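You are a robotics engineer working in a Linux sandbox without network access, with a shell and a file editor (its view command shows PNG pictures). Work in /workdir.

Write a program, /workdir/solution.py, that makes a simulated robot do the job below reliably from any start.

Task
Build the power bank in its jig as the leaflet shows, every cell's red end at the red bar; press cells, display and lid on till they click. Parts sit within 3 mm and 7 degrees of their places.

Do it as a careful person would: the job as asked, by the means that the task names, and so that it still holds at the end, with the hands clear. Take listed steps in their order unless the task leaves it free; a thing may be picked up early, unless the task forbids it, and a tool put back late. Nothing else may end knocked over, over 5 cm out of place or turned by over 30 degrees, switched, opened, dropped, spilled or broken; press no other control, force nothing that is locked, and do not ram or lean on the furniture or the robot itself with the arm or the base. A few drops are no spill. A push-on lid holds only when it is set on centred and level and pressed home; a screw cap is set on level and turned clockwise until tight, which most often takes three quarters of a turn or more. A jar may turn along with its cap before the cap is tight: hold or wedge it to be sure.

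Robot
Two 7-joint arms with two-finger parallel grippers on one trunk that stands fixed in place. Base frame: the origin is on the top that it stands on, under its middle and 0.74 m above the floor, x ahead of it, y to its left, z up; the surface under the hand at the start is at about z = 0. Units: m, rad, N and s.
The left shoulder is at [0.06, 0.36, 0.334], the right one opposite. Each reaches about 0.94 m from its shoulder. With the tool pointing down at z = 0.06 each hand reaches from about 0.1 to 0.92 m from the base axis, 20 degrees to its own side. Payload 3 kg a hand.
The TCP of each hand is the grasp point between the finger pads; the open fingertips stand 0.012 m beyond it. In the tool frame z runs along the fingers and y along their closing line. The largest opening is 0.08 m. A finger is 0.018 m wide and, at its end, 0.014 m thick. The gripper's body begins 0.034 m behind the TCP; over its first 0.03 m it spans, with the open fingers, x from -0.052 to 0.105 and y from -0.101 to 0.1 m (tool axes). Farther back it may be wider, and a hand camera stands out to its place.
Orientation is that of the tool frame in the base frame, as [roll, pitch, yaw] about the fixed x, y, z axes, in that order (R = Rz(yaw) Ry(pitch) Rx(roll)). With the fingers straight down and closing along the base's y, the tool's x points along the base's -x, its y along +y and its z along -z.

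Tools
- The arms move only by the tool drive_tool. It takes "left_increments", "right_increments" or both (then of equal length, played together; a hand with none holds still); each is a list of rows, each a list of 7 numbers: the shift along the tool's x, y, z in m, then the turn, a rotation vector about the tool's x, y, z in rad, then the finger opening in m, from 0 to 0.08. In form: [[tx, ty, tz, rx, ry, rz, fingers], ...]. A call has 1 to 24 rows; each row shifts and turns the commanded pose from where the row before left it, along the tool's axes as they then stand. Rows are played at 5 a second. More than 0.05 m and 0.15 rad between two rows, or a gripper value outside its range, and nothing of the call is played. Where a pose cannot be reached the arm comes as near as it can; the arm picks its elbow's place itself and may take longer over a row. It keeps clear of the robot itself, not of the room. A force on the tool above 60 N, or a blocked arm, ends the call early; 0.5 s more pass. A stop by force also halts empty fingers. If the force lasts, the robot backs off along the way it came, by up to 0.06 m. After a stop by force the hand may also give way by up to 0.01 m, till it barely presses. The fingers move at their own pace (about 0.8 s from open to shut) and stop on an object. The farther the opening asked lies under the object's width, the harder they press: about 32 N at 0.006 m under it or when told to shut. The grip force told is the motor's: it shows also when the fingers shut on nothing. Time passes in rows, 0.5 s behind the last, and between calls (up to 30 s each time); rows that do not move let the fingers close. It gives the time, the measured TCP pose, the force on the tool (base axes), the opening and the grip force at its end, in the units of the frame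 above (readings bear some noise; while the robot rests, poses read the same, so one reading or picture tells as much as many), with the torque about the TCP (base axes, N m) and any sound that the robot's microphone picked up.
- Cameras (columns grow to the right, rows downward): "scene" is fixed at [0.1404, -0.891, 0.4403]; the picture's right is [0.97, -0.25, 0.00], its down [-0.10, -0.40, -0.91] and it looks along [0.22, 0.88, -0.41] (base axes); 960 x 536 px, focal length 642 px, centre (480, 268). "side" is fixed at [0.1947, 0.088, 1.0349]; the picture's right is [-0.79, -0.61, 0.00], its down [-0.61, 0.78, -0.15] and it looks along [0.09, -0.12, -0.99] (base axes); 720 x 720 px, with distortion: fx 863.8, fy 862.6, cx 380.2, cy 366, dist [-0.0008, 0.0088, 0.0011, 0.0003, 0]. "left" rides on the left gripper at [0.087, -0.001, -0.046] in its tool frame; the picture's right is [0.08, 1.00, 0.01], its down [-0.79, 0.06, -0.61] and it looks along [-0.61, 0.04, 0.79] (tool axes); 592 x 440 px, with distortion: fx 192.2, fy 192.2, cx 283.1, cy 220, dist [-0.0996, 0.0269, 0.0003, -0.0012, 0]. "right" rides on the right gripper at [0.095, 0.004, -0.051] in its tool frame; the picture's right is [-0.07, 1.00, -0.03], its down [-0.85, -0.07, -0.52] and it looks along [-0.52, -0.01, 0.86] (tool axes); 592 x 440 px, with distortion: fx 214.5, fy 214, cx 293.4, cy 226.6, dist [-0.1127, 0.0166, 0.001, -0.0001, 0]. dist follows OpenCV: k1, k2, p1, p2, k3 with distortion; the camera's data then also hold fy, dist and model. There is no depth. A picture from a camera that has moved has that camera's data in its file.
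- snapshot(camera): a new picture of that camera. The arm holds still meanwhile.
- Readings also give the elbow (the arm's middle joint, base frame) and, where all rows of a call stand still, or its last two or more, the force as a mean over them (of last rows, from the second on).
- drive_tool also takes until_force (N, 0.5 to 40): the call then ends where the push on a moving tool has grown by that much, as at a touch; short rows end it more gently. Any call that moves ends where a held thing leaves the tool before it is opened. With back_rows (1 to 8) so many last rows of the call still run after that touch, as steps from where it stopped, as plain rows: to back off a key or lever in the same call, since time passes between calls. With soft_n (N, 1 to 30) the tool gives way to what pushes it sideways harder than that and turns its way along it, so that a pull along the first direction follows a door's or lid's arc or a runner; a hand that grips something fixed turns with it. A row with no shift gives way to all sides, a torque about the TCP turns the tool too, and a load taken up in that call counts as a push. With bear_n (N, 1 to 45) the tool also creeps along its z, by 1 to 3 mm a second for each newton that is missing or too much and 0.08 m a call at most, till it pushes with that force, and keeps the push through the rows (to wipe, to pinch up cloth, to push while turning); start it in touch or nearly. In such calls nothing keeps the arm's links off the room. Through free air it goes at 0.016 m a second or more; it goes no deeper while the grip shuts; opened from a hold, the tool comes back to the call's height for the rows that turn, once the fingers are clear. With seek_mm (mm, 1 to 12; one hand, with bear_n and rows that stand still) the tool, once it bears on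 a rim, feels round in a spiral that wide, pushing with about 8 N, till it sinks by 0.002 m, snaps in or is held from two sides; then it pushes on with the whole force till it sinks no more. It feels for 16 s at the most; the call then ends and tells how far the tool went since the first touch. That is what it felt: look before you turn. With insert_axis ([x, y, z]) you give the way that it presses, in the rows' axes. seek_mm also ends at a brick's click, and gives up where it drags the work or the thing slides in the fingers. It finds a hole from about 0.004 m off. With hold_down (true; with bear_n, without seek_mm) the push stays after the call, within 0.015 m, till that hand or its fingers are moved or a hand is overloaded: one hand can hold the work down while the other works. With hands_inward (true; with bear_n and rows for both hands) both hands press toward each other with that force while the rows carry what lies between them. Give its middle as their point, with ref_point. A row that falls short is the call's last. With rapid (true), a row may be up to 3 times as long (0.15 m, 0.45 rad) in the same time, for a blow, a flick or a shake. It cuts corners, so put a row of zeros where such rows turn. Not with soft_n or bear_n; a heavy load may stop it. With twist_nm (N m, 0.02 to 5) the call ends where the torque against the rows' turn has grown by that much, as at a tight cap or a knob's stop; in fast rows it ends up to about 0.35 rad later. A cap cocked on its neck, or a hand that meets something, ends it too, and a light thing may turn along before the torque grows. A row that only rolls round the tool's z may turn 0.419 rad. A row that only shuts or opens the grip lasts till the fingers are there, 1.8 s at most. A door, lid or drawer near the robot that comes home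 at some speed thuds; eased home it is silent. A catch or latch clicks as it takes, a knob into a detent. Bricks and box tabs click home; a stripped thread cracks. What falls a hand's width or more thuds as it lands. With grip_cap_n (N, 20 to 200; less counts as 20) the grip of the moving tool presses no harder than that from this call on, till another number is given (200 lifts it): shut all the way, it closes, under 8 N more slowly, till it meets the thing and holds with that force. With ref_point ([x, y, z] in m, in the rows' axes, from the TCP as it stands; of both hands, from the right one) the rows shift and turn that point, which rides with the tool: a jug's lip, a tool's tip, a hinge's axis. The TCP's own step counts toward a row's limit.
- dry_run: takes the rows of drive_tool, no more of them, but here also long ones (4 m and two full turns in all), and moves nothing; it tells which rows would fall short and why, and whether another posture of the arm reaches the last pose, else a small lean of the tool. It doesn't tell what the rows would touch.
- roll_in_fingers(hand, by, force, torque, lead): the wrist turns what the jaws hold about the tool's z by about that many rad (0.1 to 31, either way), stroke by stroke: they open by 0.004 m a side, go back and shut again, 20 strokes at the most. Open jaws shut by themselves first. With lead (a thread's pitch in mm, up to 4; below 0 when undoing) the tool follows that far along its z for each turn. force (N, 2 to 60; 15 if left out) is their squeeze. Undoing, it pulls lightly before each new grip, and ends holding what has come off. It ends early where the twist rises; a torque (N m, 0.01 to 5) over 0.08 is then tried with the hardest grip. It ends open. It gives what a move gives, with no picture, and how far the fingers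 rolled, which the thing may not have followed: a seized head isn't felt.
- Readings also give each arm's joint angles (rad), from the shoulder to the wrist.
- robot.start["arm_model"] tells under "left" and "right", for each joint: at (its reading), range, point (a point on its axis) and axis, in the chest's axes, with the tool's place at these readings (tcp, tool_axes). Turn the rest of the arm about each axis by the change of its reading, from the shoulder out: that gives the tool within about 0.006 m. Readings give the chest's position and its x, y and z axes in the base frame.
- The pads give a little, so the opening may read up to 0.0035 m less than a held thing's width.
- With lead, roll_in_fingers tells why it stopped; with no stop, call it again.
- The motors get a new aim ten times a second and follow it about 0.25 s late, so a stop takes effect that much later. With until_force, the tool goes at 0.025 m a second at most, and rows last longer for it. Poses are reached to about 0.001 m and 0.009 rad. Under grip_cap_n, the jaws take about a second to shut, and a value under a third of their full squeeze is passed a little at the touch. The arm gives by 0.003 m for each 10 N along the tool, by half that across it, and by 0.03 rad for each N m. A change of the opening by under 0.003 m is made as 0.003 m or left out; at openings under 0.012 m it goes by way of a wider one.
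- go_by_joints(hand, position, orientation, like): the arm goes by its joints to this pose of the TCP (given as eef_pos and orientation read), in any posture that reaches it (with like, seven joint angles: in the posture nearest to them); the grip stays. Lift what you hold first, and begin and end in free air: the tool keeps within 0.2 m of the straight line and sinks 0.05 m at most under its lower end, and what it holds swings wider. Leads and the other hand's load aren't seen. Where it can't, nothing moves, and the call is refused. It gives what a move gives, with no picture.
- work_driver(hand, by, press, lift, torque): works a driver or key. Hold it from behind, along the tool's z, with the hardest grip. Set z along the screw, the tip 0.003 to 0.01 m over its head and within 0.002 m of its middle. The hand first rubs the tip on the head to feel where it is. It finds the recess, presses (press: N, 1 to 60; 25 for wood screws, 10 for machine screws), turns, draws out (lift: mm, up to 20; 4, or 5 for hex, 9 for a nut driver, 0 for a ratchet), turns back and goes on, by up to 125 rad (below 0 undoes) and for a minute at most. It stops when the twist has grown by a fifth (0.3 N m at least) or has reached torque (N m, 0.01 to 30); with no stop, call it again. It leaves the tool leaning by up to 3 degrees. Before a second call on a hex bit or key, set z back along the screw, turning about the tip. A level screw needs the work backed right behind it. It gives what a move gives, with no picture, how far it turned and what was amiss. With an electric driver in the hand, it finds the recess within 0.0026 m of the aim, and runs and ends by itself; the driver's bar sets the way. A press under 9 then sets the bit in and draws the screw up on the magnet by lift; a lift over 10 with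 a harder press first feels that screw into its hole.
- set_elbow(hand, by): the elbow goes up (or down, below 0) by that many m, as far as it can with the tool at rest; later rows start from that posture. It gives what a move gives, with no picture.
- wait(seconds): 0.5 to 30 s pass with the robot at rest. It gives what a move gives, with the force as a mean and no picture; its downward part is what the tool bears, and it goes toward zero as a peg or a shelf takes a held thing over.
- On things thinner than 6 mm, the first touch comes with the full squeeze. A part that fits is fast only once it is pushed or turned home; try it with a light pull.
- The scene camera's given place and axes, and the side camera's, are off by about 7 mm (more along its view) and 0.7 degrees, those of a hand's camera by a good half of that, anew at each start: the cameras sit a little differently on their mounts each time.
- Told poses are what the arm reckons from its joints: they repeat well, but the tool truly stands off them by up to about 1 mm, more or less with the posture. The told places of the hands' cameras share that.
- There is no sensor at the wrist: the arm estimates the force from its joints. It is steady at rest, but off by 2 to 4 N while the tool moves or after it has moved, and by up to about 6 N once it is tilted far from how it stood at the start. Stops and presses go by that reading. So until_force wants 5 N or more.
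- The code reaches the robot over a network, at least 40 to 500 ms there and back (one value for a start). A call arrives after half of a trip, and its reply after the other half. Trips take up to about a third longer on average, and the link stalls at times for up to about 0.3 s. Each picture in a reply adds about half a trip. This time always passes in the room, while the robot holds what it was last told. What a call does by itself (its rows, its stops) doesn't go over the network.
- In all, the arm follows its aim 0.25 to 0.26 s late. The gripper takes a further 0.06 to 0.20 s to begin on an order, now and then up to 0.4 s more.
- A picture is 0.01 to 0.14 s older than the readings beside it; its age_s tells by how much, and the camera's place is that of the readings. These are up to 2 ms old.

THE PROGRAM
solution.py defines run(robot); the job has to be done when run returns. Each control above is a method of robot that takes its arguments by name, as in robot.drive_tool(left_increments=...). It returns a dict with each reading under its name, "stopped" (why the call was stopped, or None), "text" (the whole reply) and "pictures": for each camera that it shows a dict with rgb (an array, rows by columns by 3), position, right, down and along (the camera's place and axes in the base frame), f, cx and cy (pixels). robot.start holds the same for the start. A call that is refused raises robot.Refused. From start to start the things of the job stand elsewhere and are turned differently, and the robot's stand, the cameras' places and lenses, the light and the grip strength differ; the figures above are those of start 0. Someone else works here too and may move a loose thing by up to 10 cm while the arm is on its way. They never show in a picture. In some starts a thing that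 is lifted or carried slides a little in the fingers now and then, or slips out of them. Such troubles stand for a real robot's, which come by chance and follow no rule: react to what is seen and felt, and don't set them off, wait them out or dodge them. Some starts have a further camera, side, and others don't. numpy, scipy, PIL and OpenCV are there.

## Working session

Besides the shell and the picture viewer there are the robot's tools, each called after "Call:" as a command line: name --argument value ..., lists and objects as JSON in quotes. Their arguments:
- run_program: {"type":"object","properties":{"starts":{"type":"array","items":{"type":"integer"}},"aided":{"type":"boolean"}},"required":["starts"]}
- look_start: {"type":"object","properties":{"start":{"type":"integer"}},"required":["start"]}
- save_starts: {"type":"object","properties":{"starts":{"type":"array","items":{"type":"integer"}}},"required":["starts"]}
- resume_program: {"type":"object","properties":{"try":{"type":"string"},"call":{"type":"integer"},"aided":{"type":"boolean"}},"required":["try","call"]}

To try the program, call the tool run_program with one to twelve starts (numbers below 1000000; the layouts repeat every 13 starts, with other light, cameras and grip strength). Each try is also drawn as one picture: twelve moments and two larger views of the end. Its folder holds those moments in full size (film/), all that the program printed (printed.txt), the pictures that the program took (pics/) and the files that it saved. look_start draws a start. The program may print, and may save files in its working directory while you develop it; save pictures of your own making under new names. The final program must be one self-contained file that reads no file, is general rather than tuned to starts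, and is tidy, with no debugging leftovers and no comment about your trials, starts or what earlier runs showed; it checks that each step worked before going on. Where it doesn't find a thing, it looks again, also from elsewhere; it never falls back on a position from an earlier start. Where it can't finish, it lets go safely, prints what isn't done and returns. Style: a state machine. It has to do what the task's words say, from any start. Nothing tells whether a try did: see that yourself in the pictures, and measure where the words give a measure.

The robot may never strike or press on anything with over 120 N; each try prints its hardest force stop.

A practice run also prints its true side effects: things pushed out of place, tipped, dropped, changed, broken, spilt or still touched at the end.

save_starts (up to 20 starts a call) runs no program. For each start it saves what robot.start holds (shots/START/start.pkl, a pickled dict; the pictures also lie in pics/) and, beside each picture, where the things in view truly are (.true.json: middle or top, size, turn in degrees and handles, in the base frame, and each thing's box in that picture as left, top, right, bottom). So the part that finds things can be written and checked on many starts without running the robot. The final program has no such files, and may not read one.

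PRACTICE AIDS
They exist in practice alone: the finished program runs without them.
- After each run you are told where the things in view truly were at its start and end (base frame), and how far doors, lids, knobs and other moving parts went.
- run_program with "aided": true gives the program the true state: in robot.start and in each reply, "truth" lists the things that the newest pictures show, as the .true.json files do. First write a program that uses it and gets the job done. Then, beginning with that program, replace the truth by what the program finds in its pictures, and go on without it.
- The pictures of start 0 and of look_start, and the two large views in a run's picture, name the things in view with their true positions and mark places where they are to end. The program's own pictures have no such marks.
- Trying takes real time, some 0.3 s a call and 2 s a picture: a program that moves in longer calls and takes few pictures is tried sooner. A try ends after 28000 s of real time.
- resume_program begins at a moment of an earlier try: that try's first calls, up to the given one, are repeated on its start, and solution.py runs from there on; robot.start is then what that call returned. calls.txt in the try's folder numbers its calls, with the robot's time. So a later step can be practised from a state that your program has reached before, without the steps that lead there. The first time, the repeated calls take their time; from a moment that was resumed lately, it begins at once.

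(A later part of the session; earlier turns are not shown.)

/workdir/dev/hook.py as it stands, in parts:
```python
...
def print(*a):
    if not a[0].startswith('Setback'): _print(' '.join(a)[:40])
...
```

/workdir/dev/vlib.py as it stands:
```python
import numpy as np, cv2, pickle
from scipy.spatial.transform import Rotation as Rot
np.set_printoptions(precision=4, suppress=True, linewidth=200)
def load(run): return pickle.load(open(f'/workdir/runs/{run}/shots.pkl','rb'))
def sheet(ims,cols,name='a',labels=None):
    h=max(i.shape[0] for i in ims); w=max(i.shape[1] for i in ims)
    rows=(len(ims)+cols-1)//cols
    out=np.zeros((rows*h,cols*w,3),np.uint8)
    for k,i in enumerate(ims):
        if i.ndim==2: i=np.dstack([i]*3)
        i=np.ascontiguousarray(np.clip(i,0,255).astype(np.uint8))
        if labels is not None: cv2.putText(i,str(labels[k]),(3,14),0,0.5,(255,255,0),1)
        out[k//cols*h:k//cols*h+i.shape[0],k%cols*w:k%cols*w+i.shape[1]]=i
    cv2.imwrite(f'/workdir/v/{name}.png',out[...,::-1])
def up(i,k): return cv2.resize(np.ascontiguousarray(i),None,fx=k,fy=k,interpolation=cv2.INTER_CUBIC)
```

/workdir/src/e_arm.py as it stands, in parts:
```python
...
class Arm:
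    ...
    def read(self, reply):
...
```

Call:
run_program --starts '[159,160,161,162,163,164,165,166]'

```text
start 159: the program ran to its end; ended at 913 s after 734 calls; force stops 0; side effects: none; picture: runs/040_start159/film.png
truly, at the start (base frame, m): power bank shell middle [0.495, -0.02, 0.005], turned -89.0 degrees; red contact bar middle [0.504, 0.192, 0.006], turned -88.0 degrees; black contact bar middle [0.465, 0.19, 0.006], turned -88.0 degrees; power bank board middle [0.416, -0.187, 0.009], turned -88.0 degrees; port plate middle [0.288, -0.205, 0.008], turned 2.0 degrees; cell strap middle [0.346, -0.235, 0.006], turned -88.0 degrees; lamp reflector middle [0.204, -0.22, -0.001], turned 176.0 degrees; power button middle [0.346, -0.39, 0.0], turned -94.0 degrees; round cell middle [0.393, 0.24, 0.007], turned -88.0 degrees; round cell middle [0.395, 0.188, 0.007], turned -88.0 degrees; round cell middle [0.529, 0.125, 0.006], turned 159.0 degrees; round cell middle [0.2, 0.267, 0.003], turned 152.0 degrees; round cell middle [0.134, 0.081, 0.003], turned 13.0 degrees; round cell middle [0.324, 0.11, 0.007], turned 90.0 degrees; charge display middle [0.409, -0.145, -0.001], turned -87.0 degrees; power bank lid middle [0.499, -0.229, 0.019], turned -88.0 degrees
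truly, at the end (base frame, m): power bank shell middle [0.335, -0.025, 0.013], turned -88.0 degrees; red contact bar middle [0.368, 0.0, 0.012], turned -88.0 degrees; black contact bar middle [0.3, -0.002, 0.012], turned -88.0 degrees; power bank board middle [0.338, -0.091, 0.015], turned -90.0 degrees; port plate middle [0.339, -0.114, 0.014], turned -88.0 degrees; cell strap middle [0.334, 0.0, 0.023], turned -88.0 degrees; lamp reflector middle [0.355, -0.102, 0.017], turned -104.0 degrees; power button middle [0.322, -0.08, 0.022], turned 25.0 degrees; round cell middle [0.333, 0.032, 0.012], turned -88.0 degrees; round cell middle [0.332, 0.055, 0.013], turned -88.0 degrees; round cell middle [0.336, -0.034, 0.013], turned -88.0 degrees; round cell middle [0.336, -0.056, 0.013], turned -88.0 degrees; round cell middle [0.334, 0.01, 0.012], turned -88.0 degrees; round cell middle [0.335, -0.012, 0.012], turned -88.0 degrees; charge display middle [0.346, -0.08, 0.017], turned -89.0 degrees; power bank lid middle [0.335, -0.025, 0.028], turned -88.0 degrees

start 160: the program ran to its end; ended at 1104 s after 920 calls; force stops 0; side effects: none; picture: runs/040_start160/film.png
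truly, at the start (base frame, m): power bank shell middle [0.461, -0.002, 0.002], turned -88.0 degrees; red contact bar middle [0.491, 0.217, 0.003], turned -91.0 degrees; black contact bar middle [0.449, 0.218, 0.003], turned -91.0 degrees; power bank board middle [0.375, -0.154, 0.007], turned -91.0 degrees; port plate middle [0.238, -0.165, 0.005], turned -1.0 degrees; cell strap middle [0.298, -0.2, 0.003], turned -91.0 degrees; lamp reflector middle [0.218, -0.211, 0.0], turned -79.0 degrees; power button middle [0.23, 0.073, -0.003], turned 102.0 degrees; round cell middle [0.427, 0.36, 0.0], turned -126.0 degrees; round cell middle [0.375, 0.22, 0.004], turned -91.0 degrees; round cell middle [0.374, 0.165, 0.004], turned -91.0 degrees; round cell middle [0.277, 0.347, -0.001], turned -131.0 degrees; round cell middle [0.27, 0.221, 0.004], turned -91.0 degrees; round cell middle [0.269, 0.167, 0.004], turned -91.0 degrees; charge display middle [0.144, -0.16, -0.005], turned 96.0 degrees; power bank lid middle [0.388, -0.333, 0.008], turned 13.0 degrees
truly, at the end (base frame, m): power bank shell middle [0.303, 0.011, 0.011], turned -91.0 degrees; red contact bar middle [0.34, 0.035, 0.01], turned -91.0 degrees; black contact bar middle [0.268, 0.037, 0.009], turned -91.0 degrees; power bank board middle [0.302, -0.06, 0.013], turned -92.0 degrees; port plate middle [0.302, -0.084, 0.011], turned -91.0 degrees; cell strap middle [0.304, 0.036, 0.021], turned -91.0 degrees; lamp reflector middle [0.319, -0.071, 0.015], turned -170.0 degrees; power button middle [0.286, -0.047, 0.02], turned 173.0 degrees; round cell middle [0.304, 0.072, 0.01], turned -91.0 degrees; round cell middle [0.304, 0.048, 0.01], turned -91.0 degrees; round cell middle [0.305, 0.095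, 0.01], turned -91.0 degrees; round cell middle [0.303, -0.022, 0.01], turned -91.0 degrees; round cell middle [0.303, 0.001, 0.01], turned 89.0 degrees; round cell middle [0.304, 0.025, 0.01], turned -91.0 degrees; charge display middle [0.311, -0.048, 0.015], turned 88.0 degrees; power bank lid middle [0.303, 0.011, 0.026], turned -91.0 degrees
Setback: the shell isn't where it was
Setback: the left arm was stopped: stopped in row 1 (left hand): the held thing left the tool; the commanded pose is now the measured one
Setback: the left arm was stopped: stopped in row 14 (left hand): the held thing left the tool; the commanded pose is now the measured one
Setback: the left arm was stopped: stopped in row 4 (left hand): the held thing left the tool; the commanded pose is now the measured one

start 161: the program ran to its end; ended at 1237 s after 824 calls; force stops 0; side effects: none; picture: runs/040_start161/film.png
truly, at the start (base frame, m): power bank shell middle [0.447, 0.035, 0.003], turned -90.0 degrees; red contact bar middle [0.463, 0.232, 0.004], turned -89.0 degrees; black contact bar middle [0.425, 0.232, 0.004], turned -89.0 degrees; power bank board middle [0.369, -0.146, 0.008], turned -89.0 degrees; port plate middle [0.245, -0.16, 0.006], turned 1.0 degrees; cell strap middle [0.301, -0.19, 0.004], turned -89.0 degrees; lamp reflector middle [0.147, -0.118, -0.003], turned 91.0 degrees; power button middle [0.213, -0.077, -0.001], turned 84.0 degrees; round cell middle [0.318, 0.368, 0.001], turned 147.0 degrees; round cell middle [0.358, 0.231, 0.005], turned -89.0 degrees; round cell middle [0.338, 0.141, 0.003], turned -115.0 degrees; round cell middle [0.175, 0.25, 0.001], turned -117.0 degrees; round cell middle [0.066, 0.14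, 0.001], turned -91.0 degrees; round cell middle [0.164, 0.041, 0.001], turned 68.0 degrees; charge display middle [0.368, -0.072, -0.003], turned -166.0 degrees; power bank lid middle [0.395, -0.324, 0.008], turned 145.0 degrees
truly, at the end (base frame, m): power bank shell middle [0.293, 0.02, 0.011], turned -89.0 degrees; red contact bar middle [0.325, 0.043, 0.01], turned -89.0 degrees; black contact bar middle [0.259, 0.042, 0.01], turned -89.0 degrees; power bank board middle [0.293, -0.044, 0.013], turned -89.0 degrees; port plate middle [0.294, -0.067, 0.012], turned -89.0 degrees; cell strap middle [0.292, 0.044, 0.02], turned -89.0 degrees; lamp reflector middle [0.309, -0.053, 0.015], turned 173.0 degrees; power button middle [0.278, -0.033, 0.019], turned 163.0 degrees; round cell middle [0.293, 0.011, 0.011], turned -89.0 degrees; round cell middle [0.292, 0.075, 0.011], turned -89.0 degrees; round cell middle [0.291, 0.096, 0.01], turned -89.0 degrees; round cell middle [0.293, -0.01, 0.011], turned -89.0 degrees; round cell middle [0.292, 0.033, 0.011], turned -89.0 degrees; round cell middle [0.292, 0.054, 0.01], turned -89.0 degrees; charge display middle [0.301, -0.033, 0.015], turned -89.0 degrees; power bank lid middle [0.292, 0.02, 0.027], turned -89.0 degrees
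Setback: the shell isn't where it was

start 162: the program ran to its end; ended at 1083 s after 786 calls; force stops 0; side effects: none; picture: runs/040_start162/film.png
truly, at the start (base frame, m): power bank shell middle [0.446, -0.065, 0.002], turned -98.0 degrees; red contact bar middle [0.462, 0.194, 0.003], turned -102.0 degrees; black contact bar middle [0.421, 0.203, 0.003], turned -102.0 degrees; power bank board middle [0.354, -0.207, 0.007], turned -97.0 degrees; port plate middle [0.217, -0.204, 0.005], turned -7.0 degrees; cell strap middle [0.273, -0.245, 0.003], turned -97.0 degrees; lamp reflector middle [0.31, -0.155, 0.004], turned 81.0 degrees; power button middle [0.158, -0.399, -0.003], turned -121.0 degrees; round cell middle [0.314, 0.281, 0.004], turned 170.0 degrees; round cell middle [0.349, 0.218, 0.004], turned -102.0 degrees; round cell middle [0.393, 0.048, 0.0], turned -28.0 degrees; round cell middle [0.287, 0.324, 0.003], turned 20.0 degrees; round cell middle [0.172, 0.245, 0.002], turned 84.0 degrees; round cell middle [0.196, 0.114, 0.0], turned 125.0 degrees; charge display middle [0.13, -0.055, -0.005], turned 85.0 degrees; power bank lid middle [0.375, -0.397, 0.011], turned 71.0 degrees
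truly, at the end (base frame, m): power bank shell middle [0.299, -0.036, 0.011], turned -97.0 degrees; red contact bar middle [0.337, -0.016, 0.01], turned -97.0 degrees; black contact bar middle [0.266, -0.007, 0.01], turned -97.0 degrees; power bank board middle [0.291, -0.105, 0.013], turned -97.0 degrees; port plate middle [0.288, -0.13, 0.011], turned -97.0 degrees; cell strap middle [0.303, -0.011, 0.021], turned -97.0 degrees; lamp reflector middle [0.307, -0.119, 0.015], turned 76.0 degrees; power button middle [0.276, -0.092, 0.02], turned -39.0 degrees; round cell middle [0.3, -0.022, 0.01], turned 83.0 degrees; round cell middle [0.306, 0.024, 0.01], turned -96.0 degrees; round cell middle [0.309, 0.047, 0.01], turned -97.0 degrees; round cell middle [0.295, -0.069, 0.01], turned -97.0 degrees; round cell middle [0.297, -0.046, 0.01], turned -97.0 degrees; round cell middle [0.303, 0.001, 0.01], turned 83.0 degrees; charge display middle [0.301, -0.095, 0.015], turned 84.0 degrees; power bank lid middle [0.299, -0.036, 0.026], turned -97.0 degrees

start 163: the program ran to its end; ended at 923 s after 877 calls; force stops 0; side effects: none; picture: runs/040_start163/film.png
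truly, at the start (base frame, m): power bank shell middle [0.458, -0.008, 0.003], turned -104.0 degrees; red contact bar middle [0.491, 0.195, 0.004], turned -87.0 degrees; black contact bar middle [0.453, 0.194, 0.004], turned -87.0 degrees; power bank board middle [0.357, -0.197, 0.007], turned -84.0 degrees; port plate middle [0.236, -0.223, 0.006], turned 6.0 degrees; cell strap middle [0.294, -0.247, 0.004], turned -84.0 degrees; lamp reflector middle [0.249, -0.028, -0.003], turned 29.0 degrees; power button middle [0.203, -0.103, -0.001], turned 59.0 degrees; round cell middle [0.299, 0.299, 0.001], turned 114.0 degrees; round cell middle [0.386, 0.191, 0.005], turned -87.0 degrees; round cell middle [0.353, 0.11, 0.004], turned -54.0 degrees; round cell middle [0.181, 0.229, 0.001], turned 135.0 degrees; round cell middle [0.291, 0.187, 0.005], turned -88.0 degrees; round cell middle [0.195, 0.055, 0.001], turned -66.0 degrees; charge display middle [0.212, -0.371, -0.003], turned 118.0 degrees; power bank lid middle [0.439, -0.231, 0.016], turned -84.0 degrees
truly, at the end (base frame, m): power bank shell middle [0.328, -0.022, 0.011], turned -87.0 degrees; red contact bar middle [0.36, 0.002, 0.01], turned -88.0 degrees; black contact bar middle [0.295, -0.001, 0.01], turned -88.0 degrees; power bank board middle [0.332, -0.086, 0.013], turned -87.0 degrees; port plate middle [0.332, -0.108, 0.011], turned -88.0 degrees; cell strap middle [0.327, 0.0, 0.02], turned -87.0 degrees; lamp reflector middle [0.348, -0.095, 0.015], turned 83.0 degrees; power button middle [0.316, -0.076, 0.019], turned 151.0 degrees; round cell middle [0.329, -0.031, 0.011], turned -89.0 degrees; round cell middle [0.325, 0.053, 0.01], turned -88.0 degrees; round cell middle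 [0.326, 0.032, 0.01], turned -88.0 degrees; round cell middle [0.33, -0.052, 0.01], turned -87.0 degrees; round cell middle [0.327, 0.011, 0.01], turned -87.0 degrees; round cell middle [0.328, -0.01, 0.01], turned -87.0 degrees; charge display middle [0.339, -0.075, 0.015], turned -88.0 degrees; power bank lid middle [0.328, -0.022, 0.025], turned -88.0 degrees

start 164: the program ran to its end; ended at 993 s after 864 calls; force stops 0; side effects: none; picture: runs/040_start164/film.png
truly, at the start (base frame, m): power bank shell middle [0.457, -0.075, 0.008], turned -90.0 degrees; red contact bar middle [0.525, 0.123, 0.009], turned -95.0 degrees; black contact bar middle [0.483, 0.127, 0.009], turned -95.0 degrees; power bank board middle [0.383, -0.238, 0.013], turned -95.0 degrees; port plate middle [0.245, -0.24, 0.011], turned -5.0 degrees; cell strap middle [0.303, -0.279, 0.009], turned -95.0 degrees; lamp reflector middle [0.434, -0.415, 0.001], turned -93.0 degrees; power button middle [0.548, -0.295, 0.003], turned -126.0 degrees; round cell middle [0.45, 0.258, 0.005], turned -132.0 degrees; round cell middle [0.409, 0.134, 0.01], turned -95.0 degrees; round cell middle [0.404, 0.079, 0.01], turned -95.0 degrees; round cell middle [0.337, 0.289, 0.005], turned -75.0 degrees; round cell middle [0.123, 0.15, 0.005], turned 18.0 degrees; round cell middle [0.163, 0.068, 0.005], turned -162.0 degrees; power bank lid middle [0.259, -0.411, 0.014], turned -58.0 degrees; leaflet middle [0.643, 0.011, 0.129], turned -94.0 degrees
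truly, at the end (base frame, m): power bank shell middle [0.323, -0.07, 0.016], turned -95.0 degrees; red contact bar middle [0.361, -0.048, 0.015], turned -95.0 degrees; black contact bar middle [0.289, -0.041, 0.015], turned -95.0 degrees; power bank board middle [0.316, -0.14, 0.019], turned -95.0 degrees; port plate middle [0.315, -0.164, 0.017], turned -95.0 degrees; cell strap middle [0.326, -0.044, 0.027], turned -95.0 degrees; lamp reflector middle [0.332, -0.153, 0.021], turned -57.0 degrees; power button middle [0.3, -0.127, 0.026], turned -91.0 degrees; round cell middle [0.326, -0.032, 0.016], turned 84.0 degrees; round cell middle [0.328, -0.009, 0.016], turned -95.0 degrees; round cell middle [0.33, 0.015, 0.016], turned -95.0 degrees; round cell middle [0.322, -0.079, 0.016], turned -95.0 degrees; round cell middle [0.32, -0.102, 0.016], turned -95.0 degrees; round cell middle [0.324, -0.056, 0.016], turned 85.0 degrees; power bank lid middle [0.323, -0.07, 0.032], turned -95.0 degrees; phone battery middle [0.361, 0.505, 0.01], turned -95.0 degrees
Setback: the left hand has no clear way

start 165: the program ran to its end; ended at 1135 s after 878 calls; force stops 0; side effects: none; picture: runs/040_start165/film.png
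truly, at the start (base frame, m): power bank shell middle [0.156, 0.014, 0.008], turned 102.0 degrees; red contact bar middle [0.447, 0.232, 0.009], turned -86.0 degrees; black contact bar middle [0.408, 0.229, 0.009], turned -86.0 degrees; power bank board middle [0.374, -0.151, 0.013], turned -86.0 degrees; port plate middle [0.249, -0.173, 0.011], turned 4.0 degrees; cell strap middle [0.308, -0.2, 0.009], turned -86.0 degrees; lamp reflector middle [0.385, 0.056, 0.002], turned -115.0 degrees; round cell middle [0.389, 0.372, 0.006], turned -42.0 degrees; round cell middle [0.34, 0.224, 0.01], turned -86.0 degrees; round cell middle [0.333, 0.152, 0.01], turned 96.0 degrees; round cell middle [0.278, 0.373, 0.006], turned -43.0 degrees; round cell middle [0.143, 0.2, 0.006], turned -167.0 degrees; round cell middle [0.247, 0.166, 0.01], turned -86.0 degrees; charge display middle [0.181, -0.285, 0.002], turned 130.0 degrees; power bank lid middle [0.46, -0.284, 0.017], turned 11.0 degrees; leaflet middle [0.598, 0.007, 0.124], turned -85.0 degrees
truly, at the end (base frame, m): power bank shell middle [0.288, 0.009, 0.016], turned -86.0 degrees; red contact bar middle [0.319, 0.035, 0.015], turned -86.0 degrees; black contact bar middle [0.253, 0.03, 0.015], turned -86.0 degrees; power bank board middle [0.293, -0.056, 0.019], turned -86.0 degrees; port plate middle [0.295, -0.078, 0.017], turned -86.0 degrees; cell strap middle [0.287, 0.034, 0.026], turned -86.0 degrees; lamp reflector middle [0.309, -0.065, 0.02], turned -100.0 degrees; power button middle [0.277, -0.046, 0.025], turned 151.0 degrees; round cell middle [0.282, 0.087, 0.016], turned -85.0 degrees; round cell middle [0.284, 0.065, 0.016], turned -86.0 degrees; round cell middle [0.289, 0.001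, 0.016], turned -86.0 degrees; round cell middle [0.287, 0.022, 0.016], turned -86.0 degrees; round cell middle [0.29, -0.021, 0.016], turned -85.0 degrees; round cell middle [0.285, 0.044, 0.016], turned -86.0 degrees; charge display middle [0.3, -0.045, 0.02], turned -85.0 degrees; power bank lid middle [0.288, 0.009, 0.031], turned -86.0 degrees
Setback: the button is the other way up

start 166: the program ran to its end; ended at 1238 s after 886 calls; force stops 0; side effects: none; picture: runs/040_start166/film.png
truly, at the start (base frame, m): power bank shell middle [0.381, -0.033, 0.004], turned -98.0 degrees; red contact bar middle [0.409, 0.242, 0.005], turned -85.0 degrees; black contact bar middle [0.367, 0.239, 0.005], turned -85.0 degrees; power bank board middle [0.309, -0.19, 0.009], turned -95.0 degrees; port plate middle [0.172, -0.191, 0.007], turned -5.0 degrees; cell strap middle [0.228, -0.227, 0.005], turned -94.0 degrees; lamp reflector middle [0.12, -0.1, -0.002], turned -158.0 degrees; power button middle [0.114, -0.175, -0.001], turned 12.0 degrees; round cell middle [0.289, 0.288, 0.006], turned -85.0 degrees; round cell middle [0.294, 0.234, 0.006], turned -85.0 degrees; round cell middle [0.298, 0.179, 0.006], turned -85.0 degrees; round cell middle [0.214, 0.376, 0.002], turned 126.0 degrees; round cell middle [0.079, 0.204, 0.002], turned -133.0 degrees; round cell middle [0.177, 0.079, 0.002], turned 176.0 degrees; charge display middle [0.486, -0.3, -0.002], turned -82.0 degrees; power bank lid middle [0.299, -0.365, 0.01], turned -25.0 degrees
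truly, at the end (base frame, m): power bank shell middle [0.258, -0.01, 0.013], turned -95.0 degrees; red contact bar middle [0.296, 0.012, 0.012], turned -95.0 degrees; black contact bar middle [0.225, 0.018, 0.012], turned -95.0 degrees; power bank board middle [0.252, -0.079, 0.015], turned -94.0 degrees; port plate middle [0.251, -0.104, 0.014], turned -95.0 degrees; cell strap middle [0.262, 0.016, 0.023], turned -95.0 degrees; lamp reflector middle [0.268, -0.092, 0.017], turned -41.0 degrees; power button middle [0.237, -0.067, 0.022], turned 145.0 degrees; round cell middle [0.26, 0.004, 0.012], turned -95.0 degrees; round cell middle [0.262, 0.027, 0.012], turned -95.0 degrees; round cell middle [0.264, 0.051, 0.012], turned -95.0 degrees; round cell middle [0.256, -0.042, 0.012], turned -95.0 degrees; round cell middle [0.258, -0.019, 0.012], turned -96.0 degrees; round cell middle [0.266, 0.074, 0.012], turned 85.0 degrees; charge display middle [0.261, -0.068, 0.017], turned -94.0 degrees; power bank lid middle [0.258, -0.01, 0.029], turned -95.0 degrees
Setback: the left hand has no clear way
```

```bash
cd /workdir; ls runs/040_start160; ls runs/040_start160/pics | tail -24; ls runs/040_start160/film; cat runs/040_start160/pics/$(ls runs/040_start160/pics | grep json | tail -1); cat dev/t94.py
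```

```text
calls.txt
film
film.png
pics
printed.txt
solution.py
907_left.json
907_left.png
911_left.json
911_left.png
915_left.json
915_left.png
923_left.json
923_left.png
926_left.json
926_left.png
932_right.json
932_right.png
936_right.json
936_right.png
941_right.json
941_right.png
946_right.json
946_right.png
950_right.json
950_right.png
967_right.json
967_right.png
970_right.json
970_right.png
00_0s.png
01_39s.png
02_66s.png
03_140s.png
04_207s.png
05_261s.png
06_368s.png
07_459s.png
08_628s.png
09_860s.png
10_955s.png
11_1104s.png
{"position": [0.2337, 0.0113, 0.1349], "right": [-0.999, 0.0414, -0.0143], "down": [0.0364, 0.9658, 0.2569], "along": [0.0245, 0.2561, -0.9664], "f": 191.9, "cx": 286.0, "cy": 218.1, "fy": 192.5, "dist": [-0.1155, 0.025, -0.0, -0.0003, 0], "model": "radial", "age_s": 0.03}exec(open('lab.py').read())
ims=[];L=[]
for d in sorted(glob.glob(f'/workdir/runs/{sys.argv[1]}*')):
    run=d.split('/')[-1]; V,_=runviews(run); ns=[n for n,s in V.S.items() if s['state']=='check' and s['step']==14]
    if not ns: continue
    v=V[ns[-1]]; ims.append(crop(v,v.things[1].middle,125,380)); L.append(run)
sheet(ims,4,labels=L)
```

```bash
cd /workdir/dev && cat > t105.py <<'EOF'
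# pre-lid and final sheet for final-build runs: t105.py RUN start:x,y ...
import sys,glob,json,numpy as np,cv2
from vlib import sheet
def top(f,c,n=430,mm=125,z=20):
    j=json.load(open(f[:-3]+'json')); im=cv2.imread(f)[...,::-1]
    g=np.linspace(mm,-mm,n); P=np.stack(np.broadcast_arrays(c[0]+g[int(n*.2):int(n*.8),None],c[1]+g[None],z),-1)/1000
    R=np.array([j['right'],j['down'],j['along']]); q=(P-j['position'])@R.T
    K=np.array([[j['f'],0,j['cx']],[0,j['fy'],j['cy']],[0,0,1]])
    uv=cv2.projectPoints(q.reshape(-1,3),np.zeros(3),np.zeros(3),K,np.array(j['dist'],float))[0].reshape(*P.shape[:2],2).astype(np.float32)
    o=cv2.remap(np.ascontiguousarray(im),uv[...,0],uv[...,1],cv2.INTER_CUBIC)
    return np.clip(o*(240/max(1,np.percentile(o,99))),0,255).astype(np.uint8)
ims=[];L=[]
for a in sys.argv[3:]:
    k,c=a.split(':'); c=list(map(float,c.split(',')))
    F=sorted(glob.glob(f'/workdir/runs/{sys.argv[1]}_start{k}/pics/*.png'),key=lambda f:int(f.split('/')[-1].split('_')[0]))
    i=int(c[2]) if len(c)>2 else int(sys.argv[2]); ims.append(top(F[i],c)); L.append(k+' '+F[i].split('/')[-1])
print(sheet(ims,3,labels=L))
EOF
python t105.py 040 -9 159:335,-25 160:303,11 161:293,20 162:299,-36 163:328,-22 164:323,-70 165:288,9 166:258,-10; ls -t ../v | head -2
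```

```text
None
a.png
b.png
```

View /workdir/v/a.png

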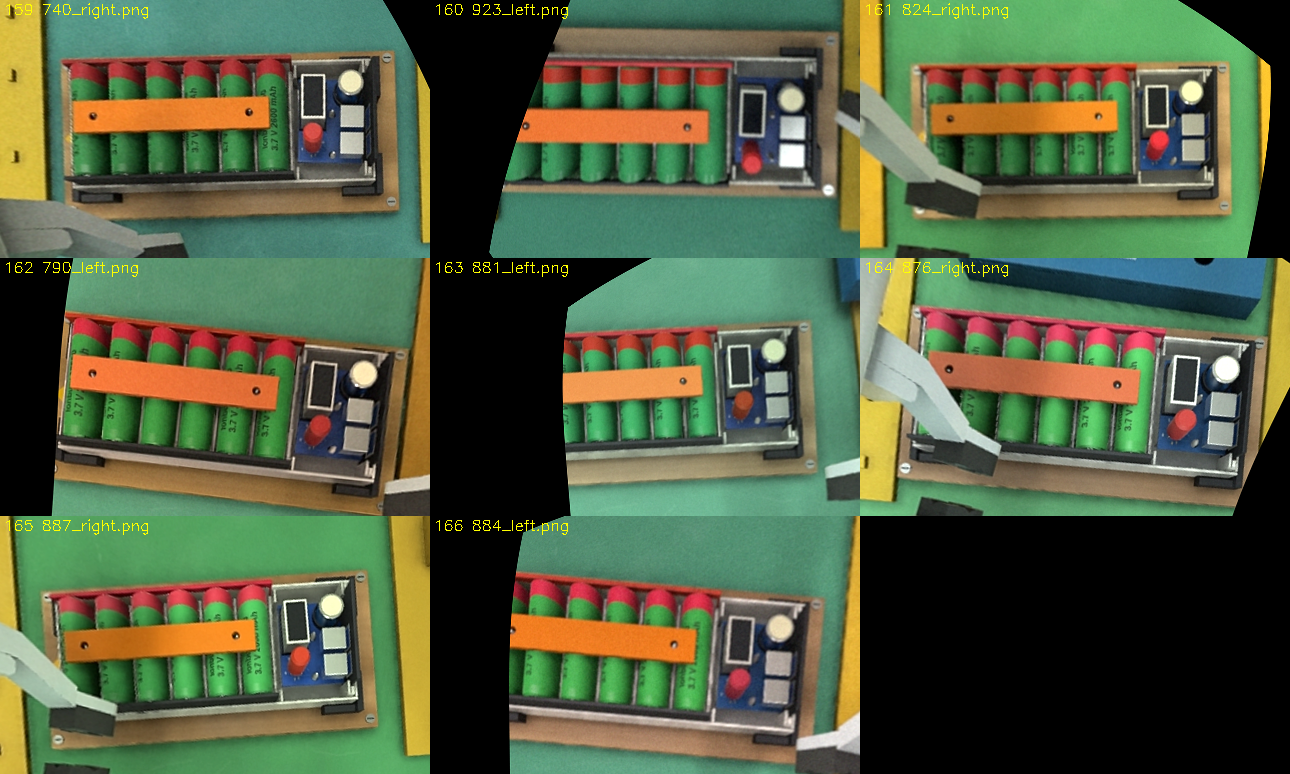

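View /workdir/runs/040_start160/film.png

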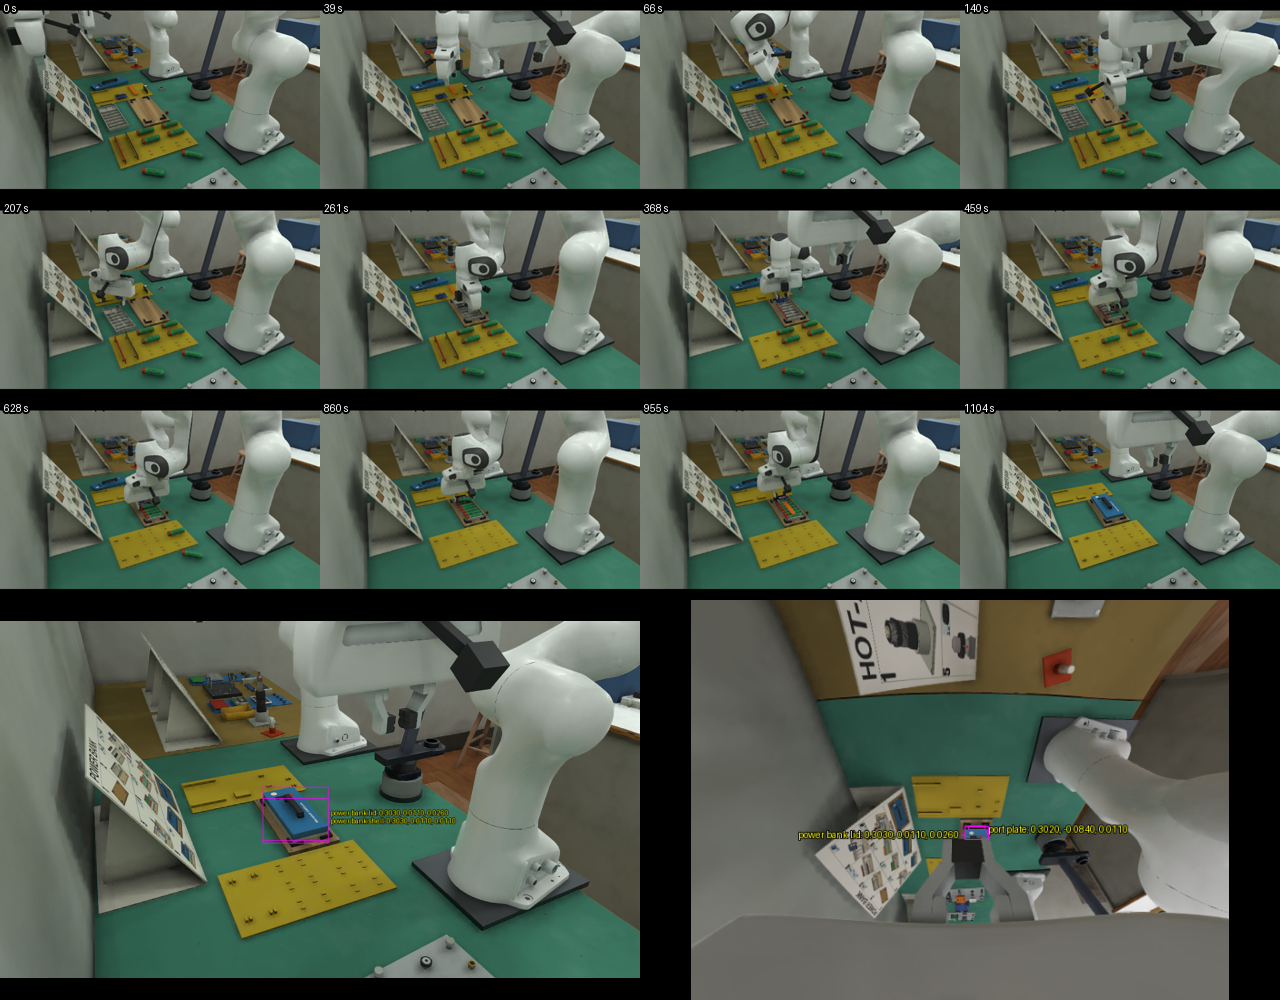

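```bash
cd /workdir/dev && python t105.py 040 -8 160:303,11 163:328,-22 166:258,-10; head -3 ../runs/040_start160/calls.txt | cut -c1-300; grep -n -i "left the tool" ../runs/040_start160/calls.txt | cut -c1-300
```

```text
None
1 1.2 s drive_tool
2 3.1 s drive_tool
3 3.2 s dry_run
```

View /workdir/v/a.png

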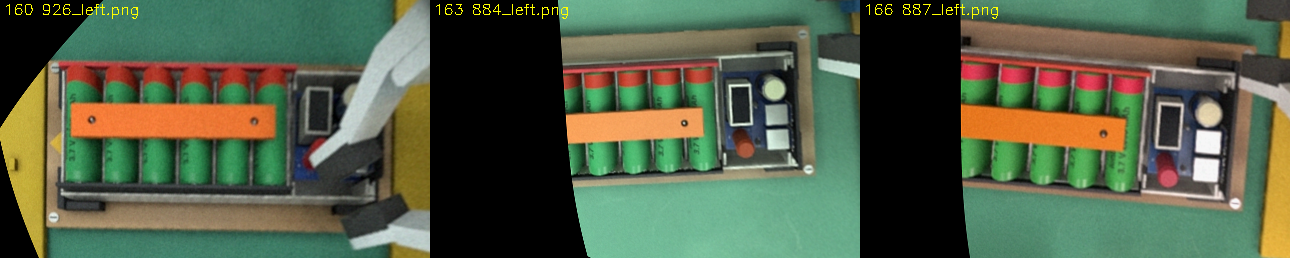

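```bash
cd /workdir/dev && python - <<'EOF'
s=open('t105.py').read()
s=s.replace("i=int(c[2]) if len(c)>2 else int(sys.argv[2]); ims","i=max(range(int(sys.argv[2]),int(sys.argv[2])-26,-1),key=lambda i:score(top(F[i],c))); ims")
s=s.replace("ims=[];L=[]","""def score(o):
    o=o[40:110,50:300].astype(int); return round(((o[...,0]>1.8*o[...,1])&(o[...,0]>90)).any(0).mean(),1)
ims=[];L=[]""")
open('t105.py','w').write(s)
EOF
python t105.py 040 -8 163:328,-22 166:258,-10; cp ../v/a.png ../v/b.png
python - <<'EOF'
import glob,json,numpy as np
F=sorted(glob.glob('/workdir/runs/040_start160/pics/*.json'),key=lambda f:int(f.split('/')[-1].split('_')[0]))
print(' '.join(f"{f.split('/')[-1][:5]}{tuple(int(1000*x) for x in json.load(open(f))['position'])}".replace(' ','') for f in F[70:]))
EOF
```

```text
None
276_l(251,23,134) 280_l(378,218,134) 283_l(519,215,133) 287_l(451,304,77) 291_l(451,304,66) 295_l(269,122,99) 306_l(214,25,134) 309_l(355,22,134) 315_r(443,-154,132) 319_r(302,-152,134) 323_r(369,-253,81) 327_r(369,-253,68) 331_r(296,-159,95) 342_r(296,-158,95) 349_r(232,-23,134) 352_r(372,-25,134) 359_l(305,-166,134) 362_l(165,-163,134) 365_l(238,-78,82) 370_l(239,-77,70) 374_l(388,-86,102) 382_l(299,-106,134) 385_l(303,33,134) 389_l(304,165,134) 392_l(444,163,134) 395_l(376,251,79) 400_l(376,250,64) 404_l(306,181,102) 422_l(233,53,135) 425_l(373,52,134) 429_l(485,318,134) 432_l(372,401,135) 435_l(479,428,76) 439_l(479,428,61) 444_l(305,158,104) 460_l(232,42,134) 463_l(373,39,134) 468_l(305,221,134) 471_l(445,218,134) 474_l(378,306,79) 478_l(378,306,65) 488_l(450,219,189) 491_l(375,294,190) 495_l(300,219,189) 498_l(375,143,190) 501_l(430,219,108) 504_l(375,274,108) 507_l(320,219,108) 510_l(374,164,108) 515_l(445,217,134) 518_l(305,221,134) 521_l(377,280,102) 525_l(377,284,88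) 529_l(306,135,104) 544_l(373,27,134) 547_l(232,31,134) 551_l(199,169,134) 554_l(339,165,134) 557_l(270,227,102) 561_l(270,231,87) 565_l(306,112,102) 581_l(372,16,135) 584_l(232,18,134) 588_l(199,222,134) 591_l(339,220,134) 594_l(270,281,102) 598_l(271,285,88) 609_l(514,19,189) 612_l(439,95,189) 615_l(364,19,189) 618_l(439,-55,189) 621_l(498,45,103) 624_l(443,100,103) 628_l(387,45,104) 631_l(443,-10,103) 635_l(373,39,135) 638_l(513,50,134) 641_l(437,131,76) 645_l(437,131,61) 649_l(304,88,105) 664_l(232,7,134) 667_l(372,4,135) 689_l(232,294,134) 692_l(323,400,133) 695_l(230,401,74) 700_l(228,399,55) 721_l(392,351,189) 724_l(318,426,189) 727_l(242,351,189) 730_l(316,275,189) 733_l(363,334,104) 737_l(308,389,103) 740_l(258,295,103) 743_l(308,279,103) 747_l(361,288,134) 750_l(261,341,134) 753_l(384,408,46) 758_l(379,406,32) 762_l(304,64,104) 779_l(231,-4,134) 782_l(371,-7,134) 788_r(367,-201,133) 791_r(227,-200,133) 794_r(302,-266,71) 799_r(303,-264,62) 803_r(308,-28,98) 813_r(372,22,134) 816_r(232,24,135) 831_l(212,-152,134) 834_l(74,-167,133) 837_l(136,-72,67) 842_l(136,-73,57) 846_l(311,38,96) 865_l(376,-19,133) 868_l(235,-17,134) 872_l(217,-141,134) 875_l(228,-243,134) 878_l(131,-210,72) 882_l(130,-210,60) 886_l(319,15,93) 893_l(381,-30,135) 896_l(241,-30,135) 901_l(307,0,135) 904_l(249,106,134) 907_l(316,69,71) 911_l(316,69,58) 915_l(313,33,101) 923_l(359,-42,134) 926_l(227,5,134) 932_r(405,-401,135) 936_r(373,-264,184) 941_r(472,-307,92) 946_r(470,-309,73) 950_r(309,-75,121) 967_r(373,9,134) 970_r(233,11,134)
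```

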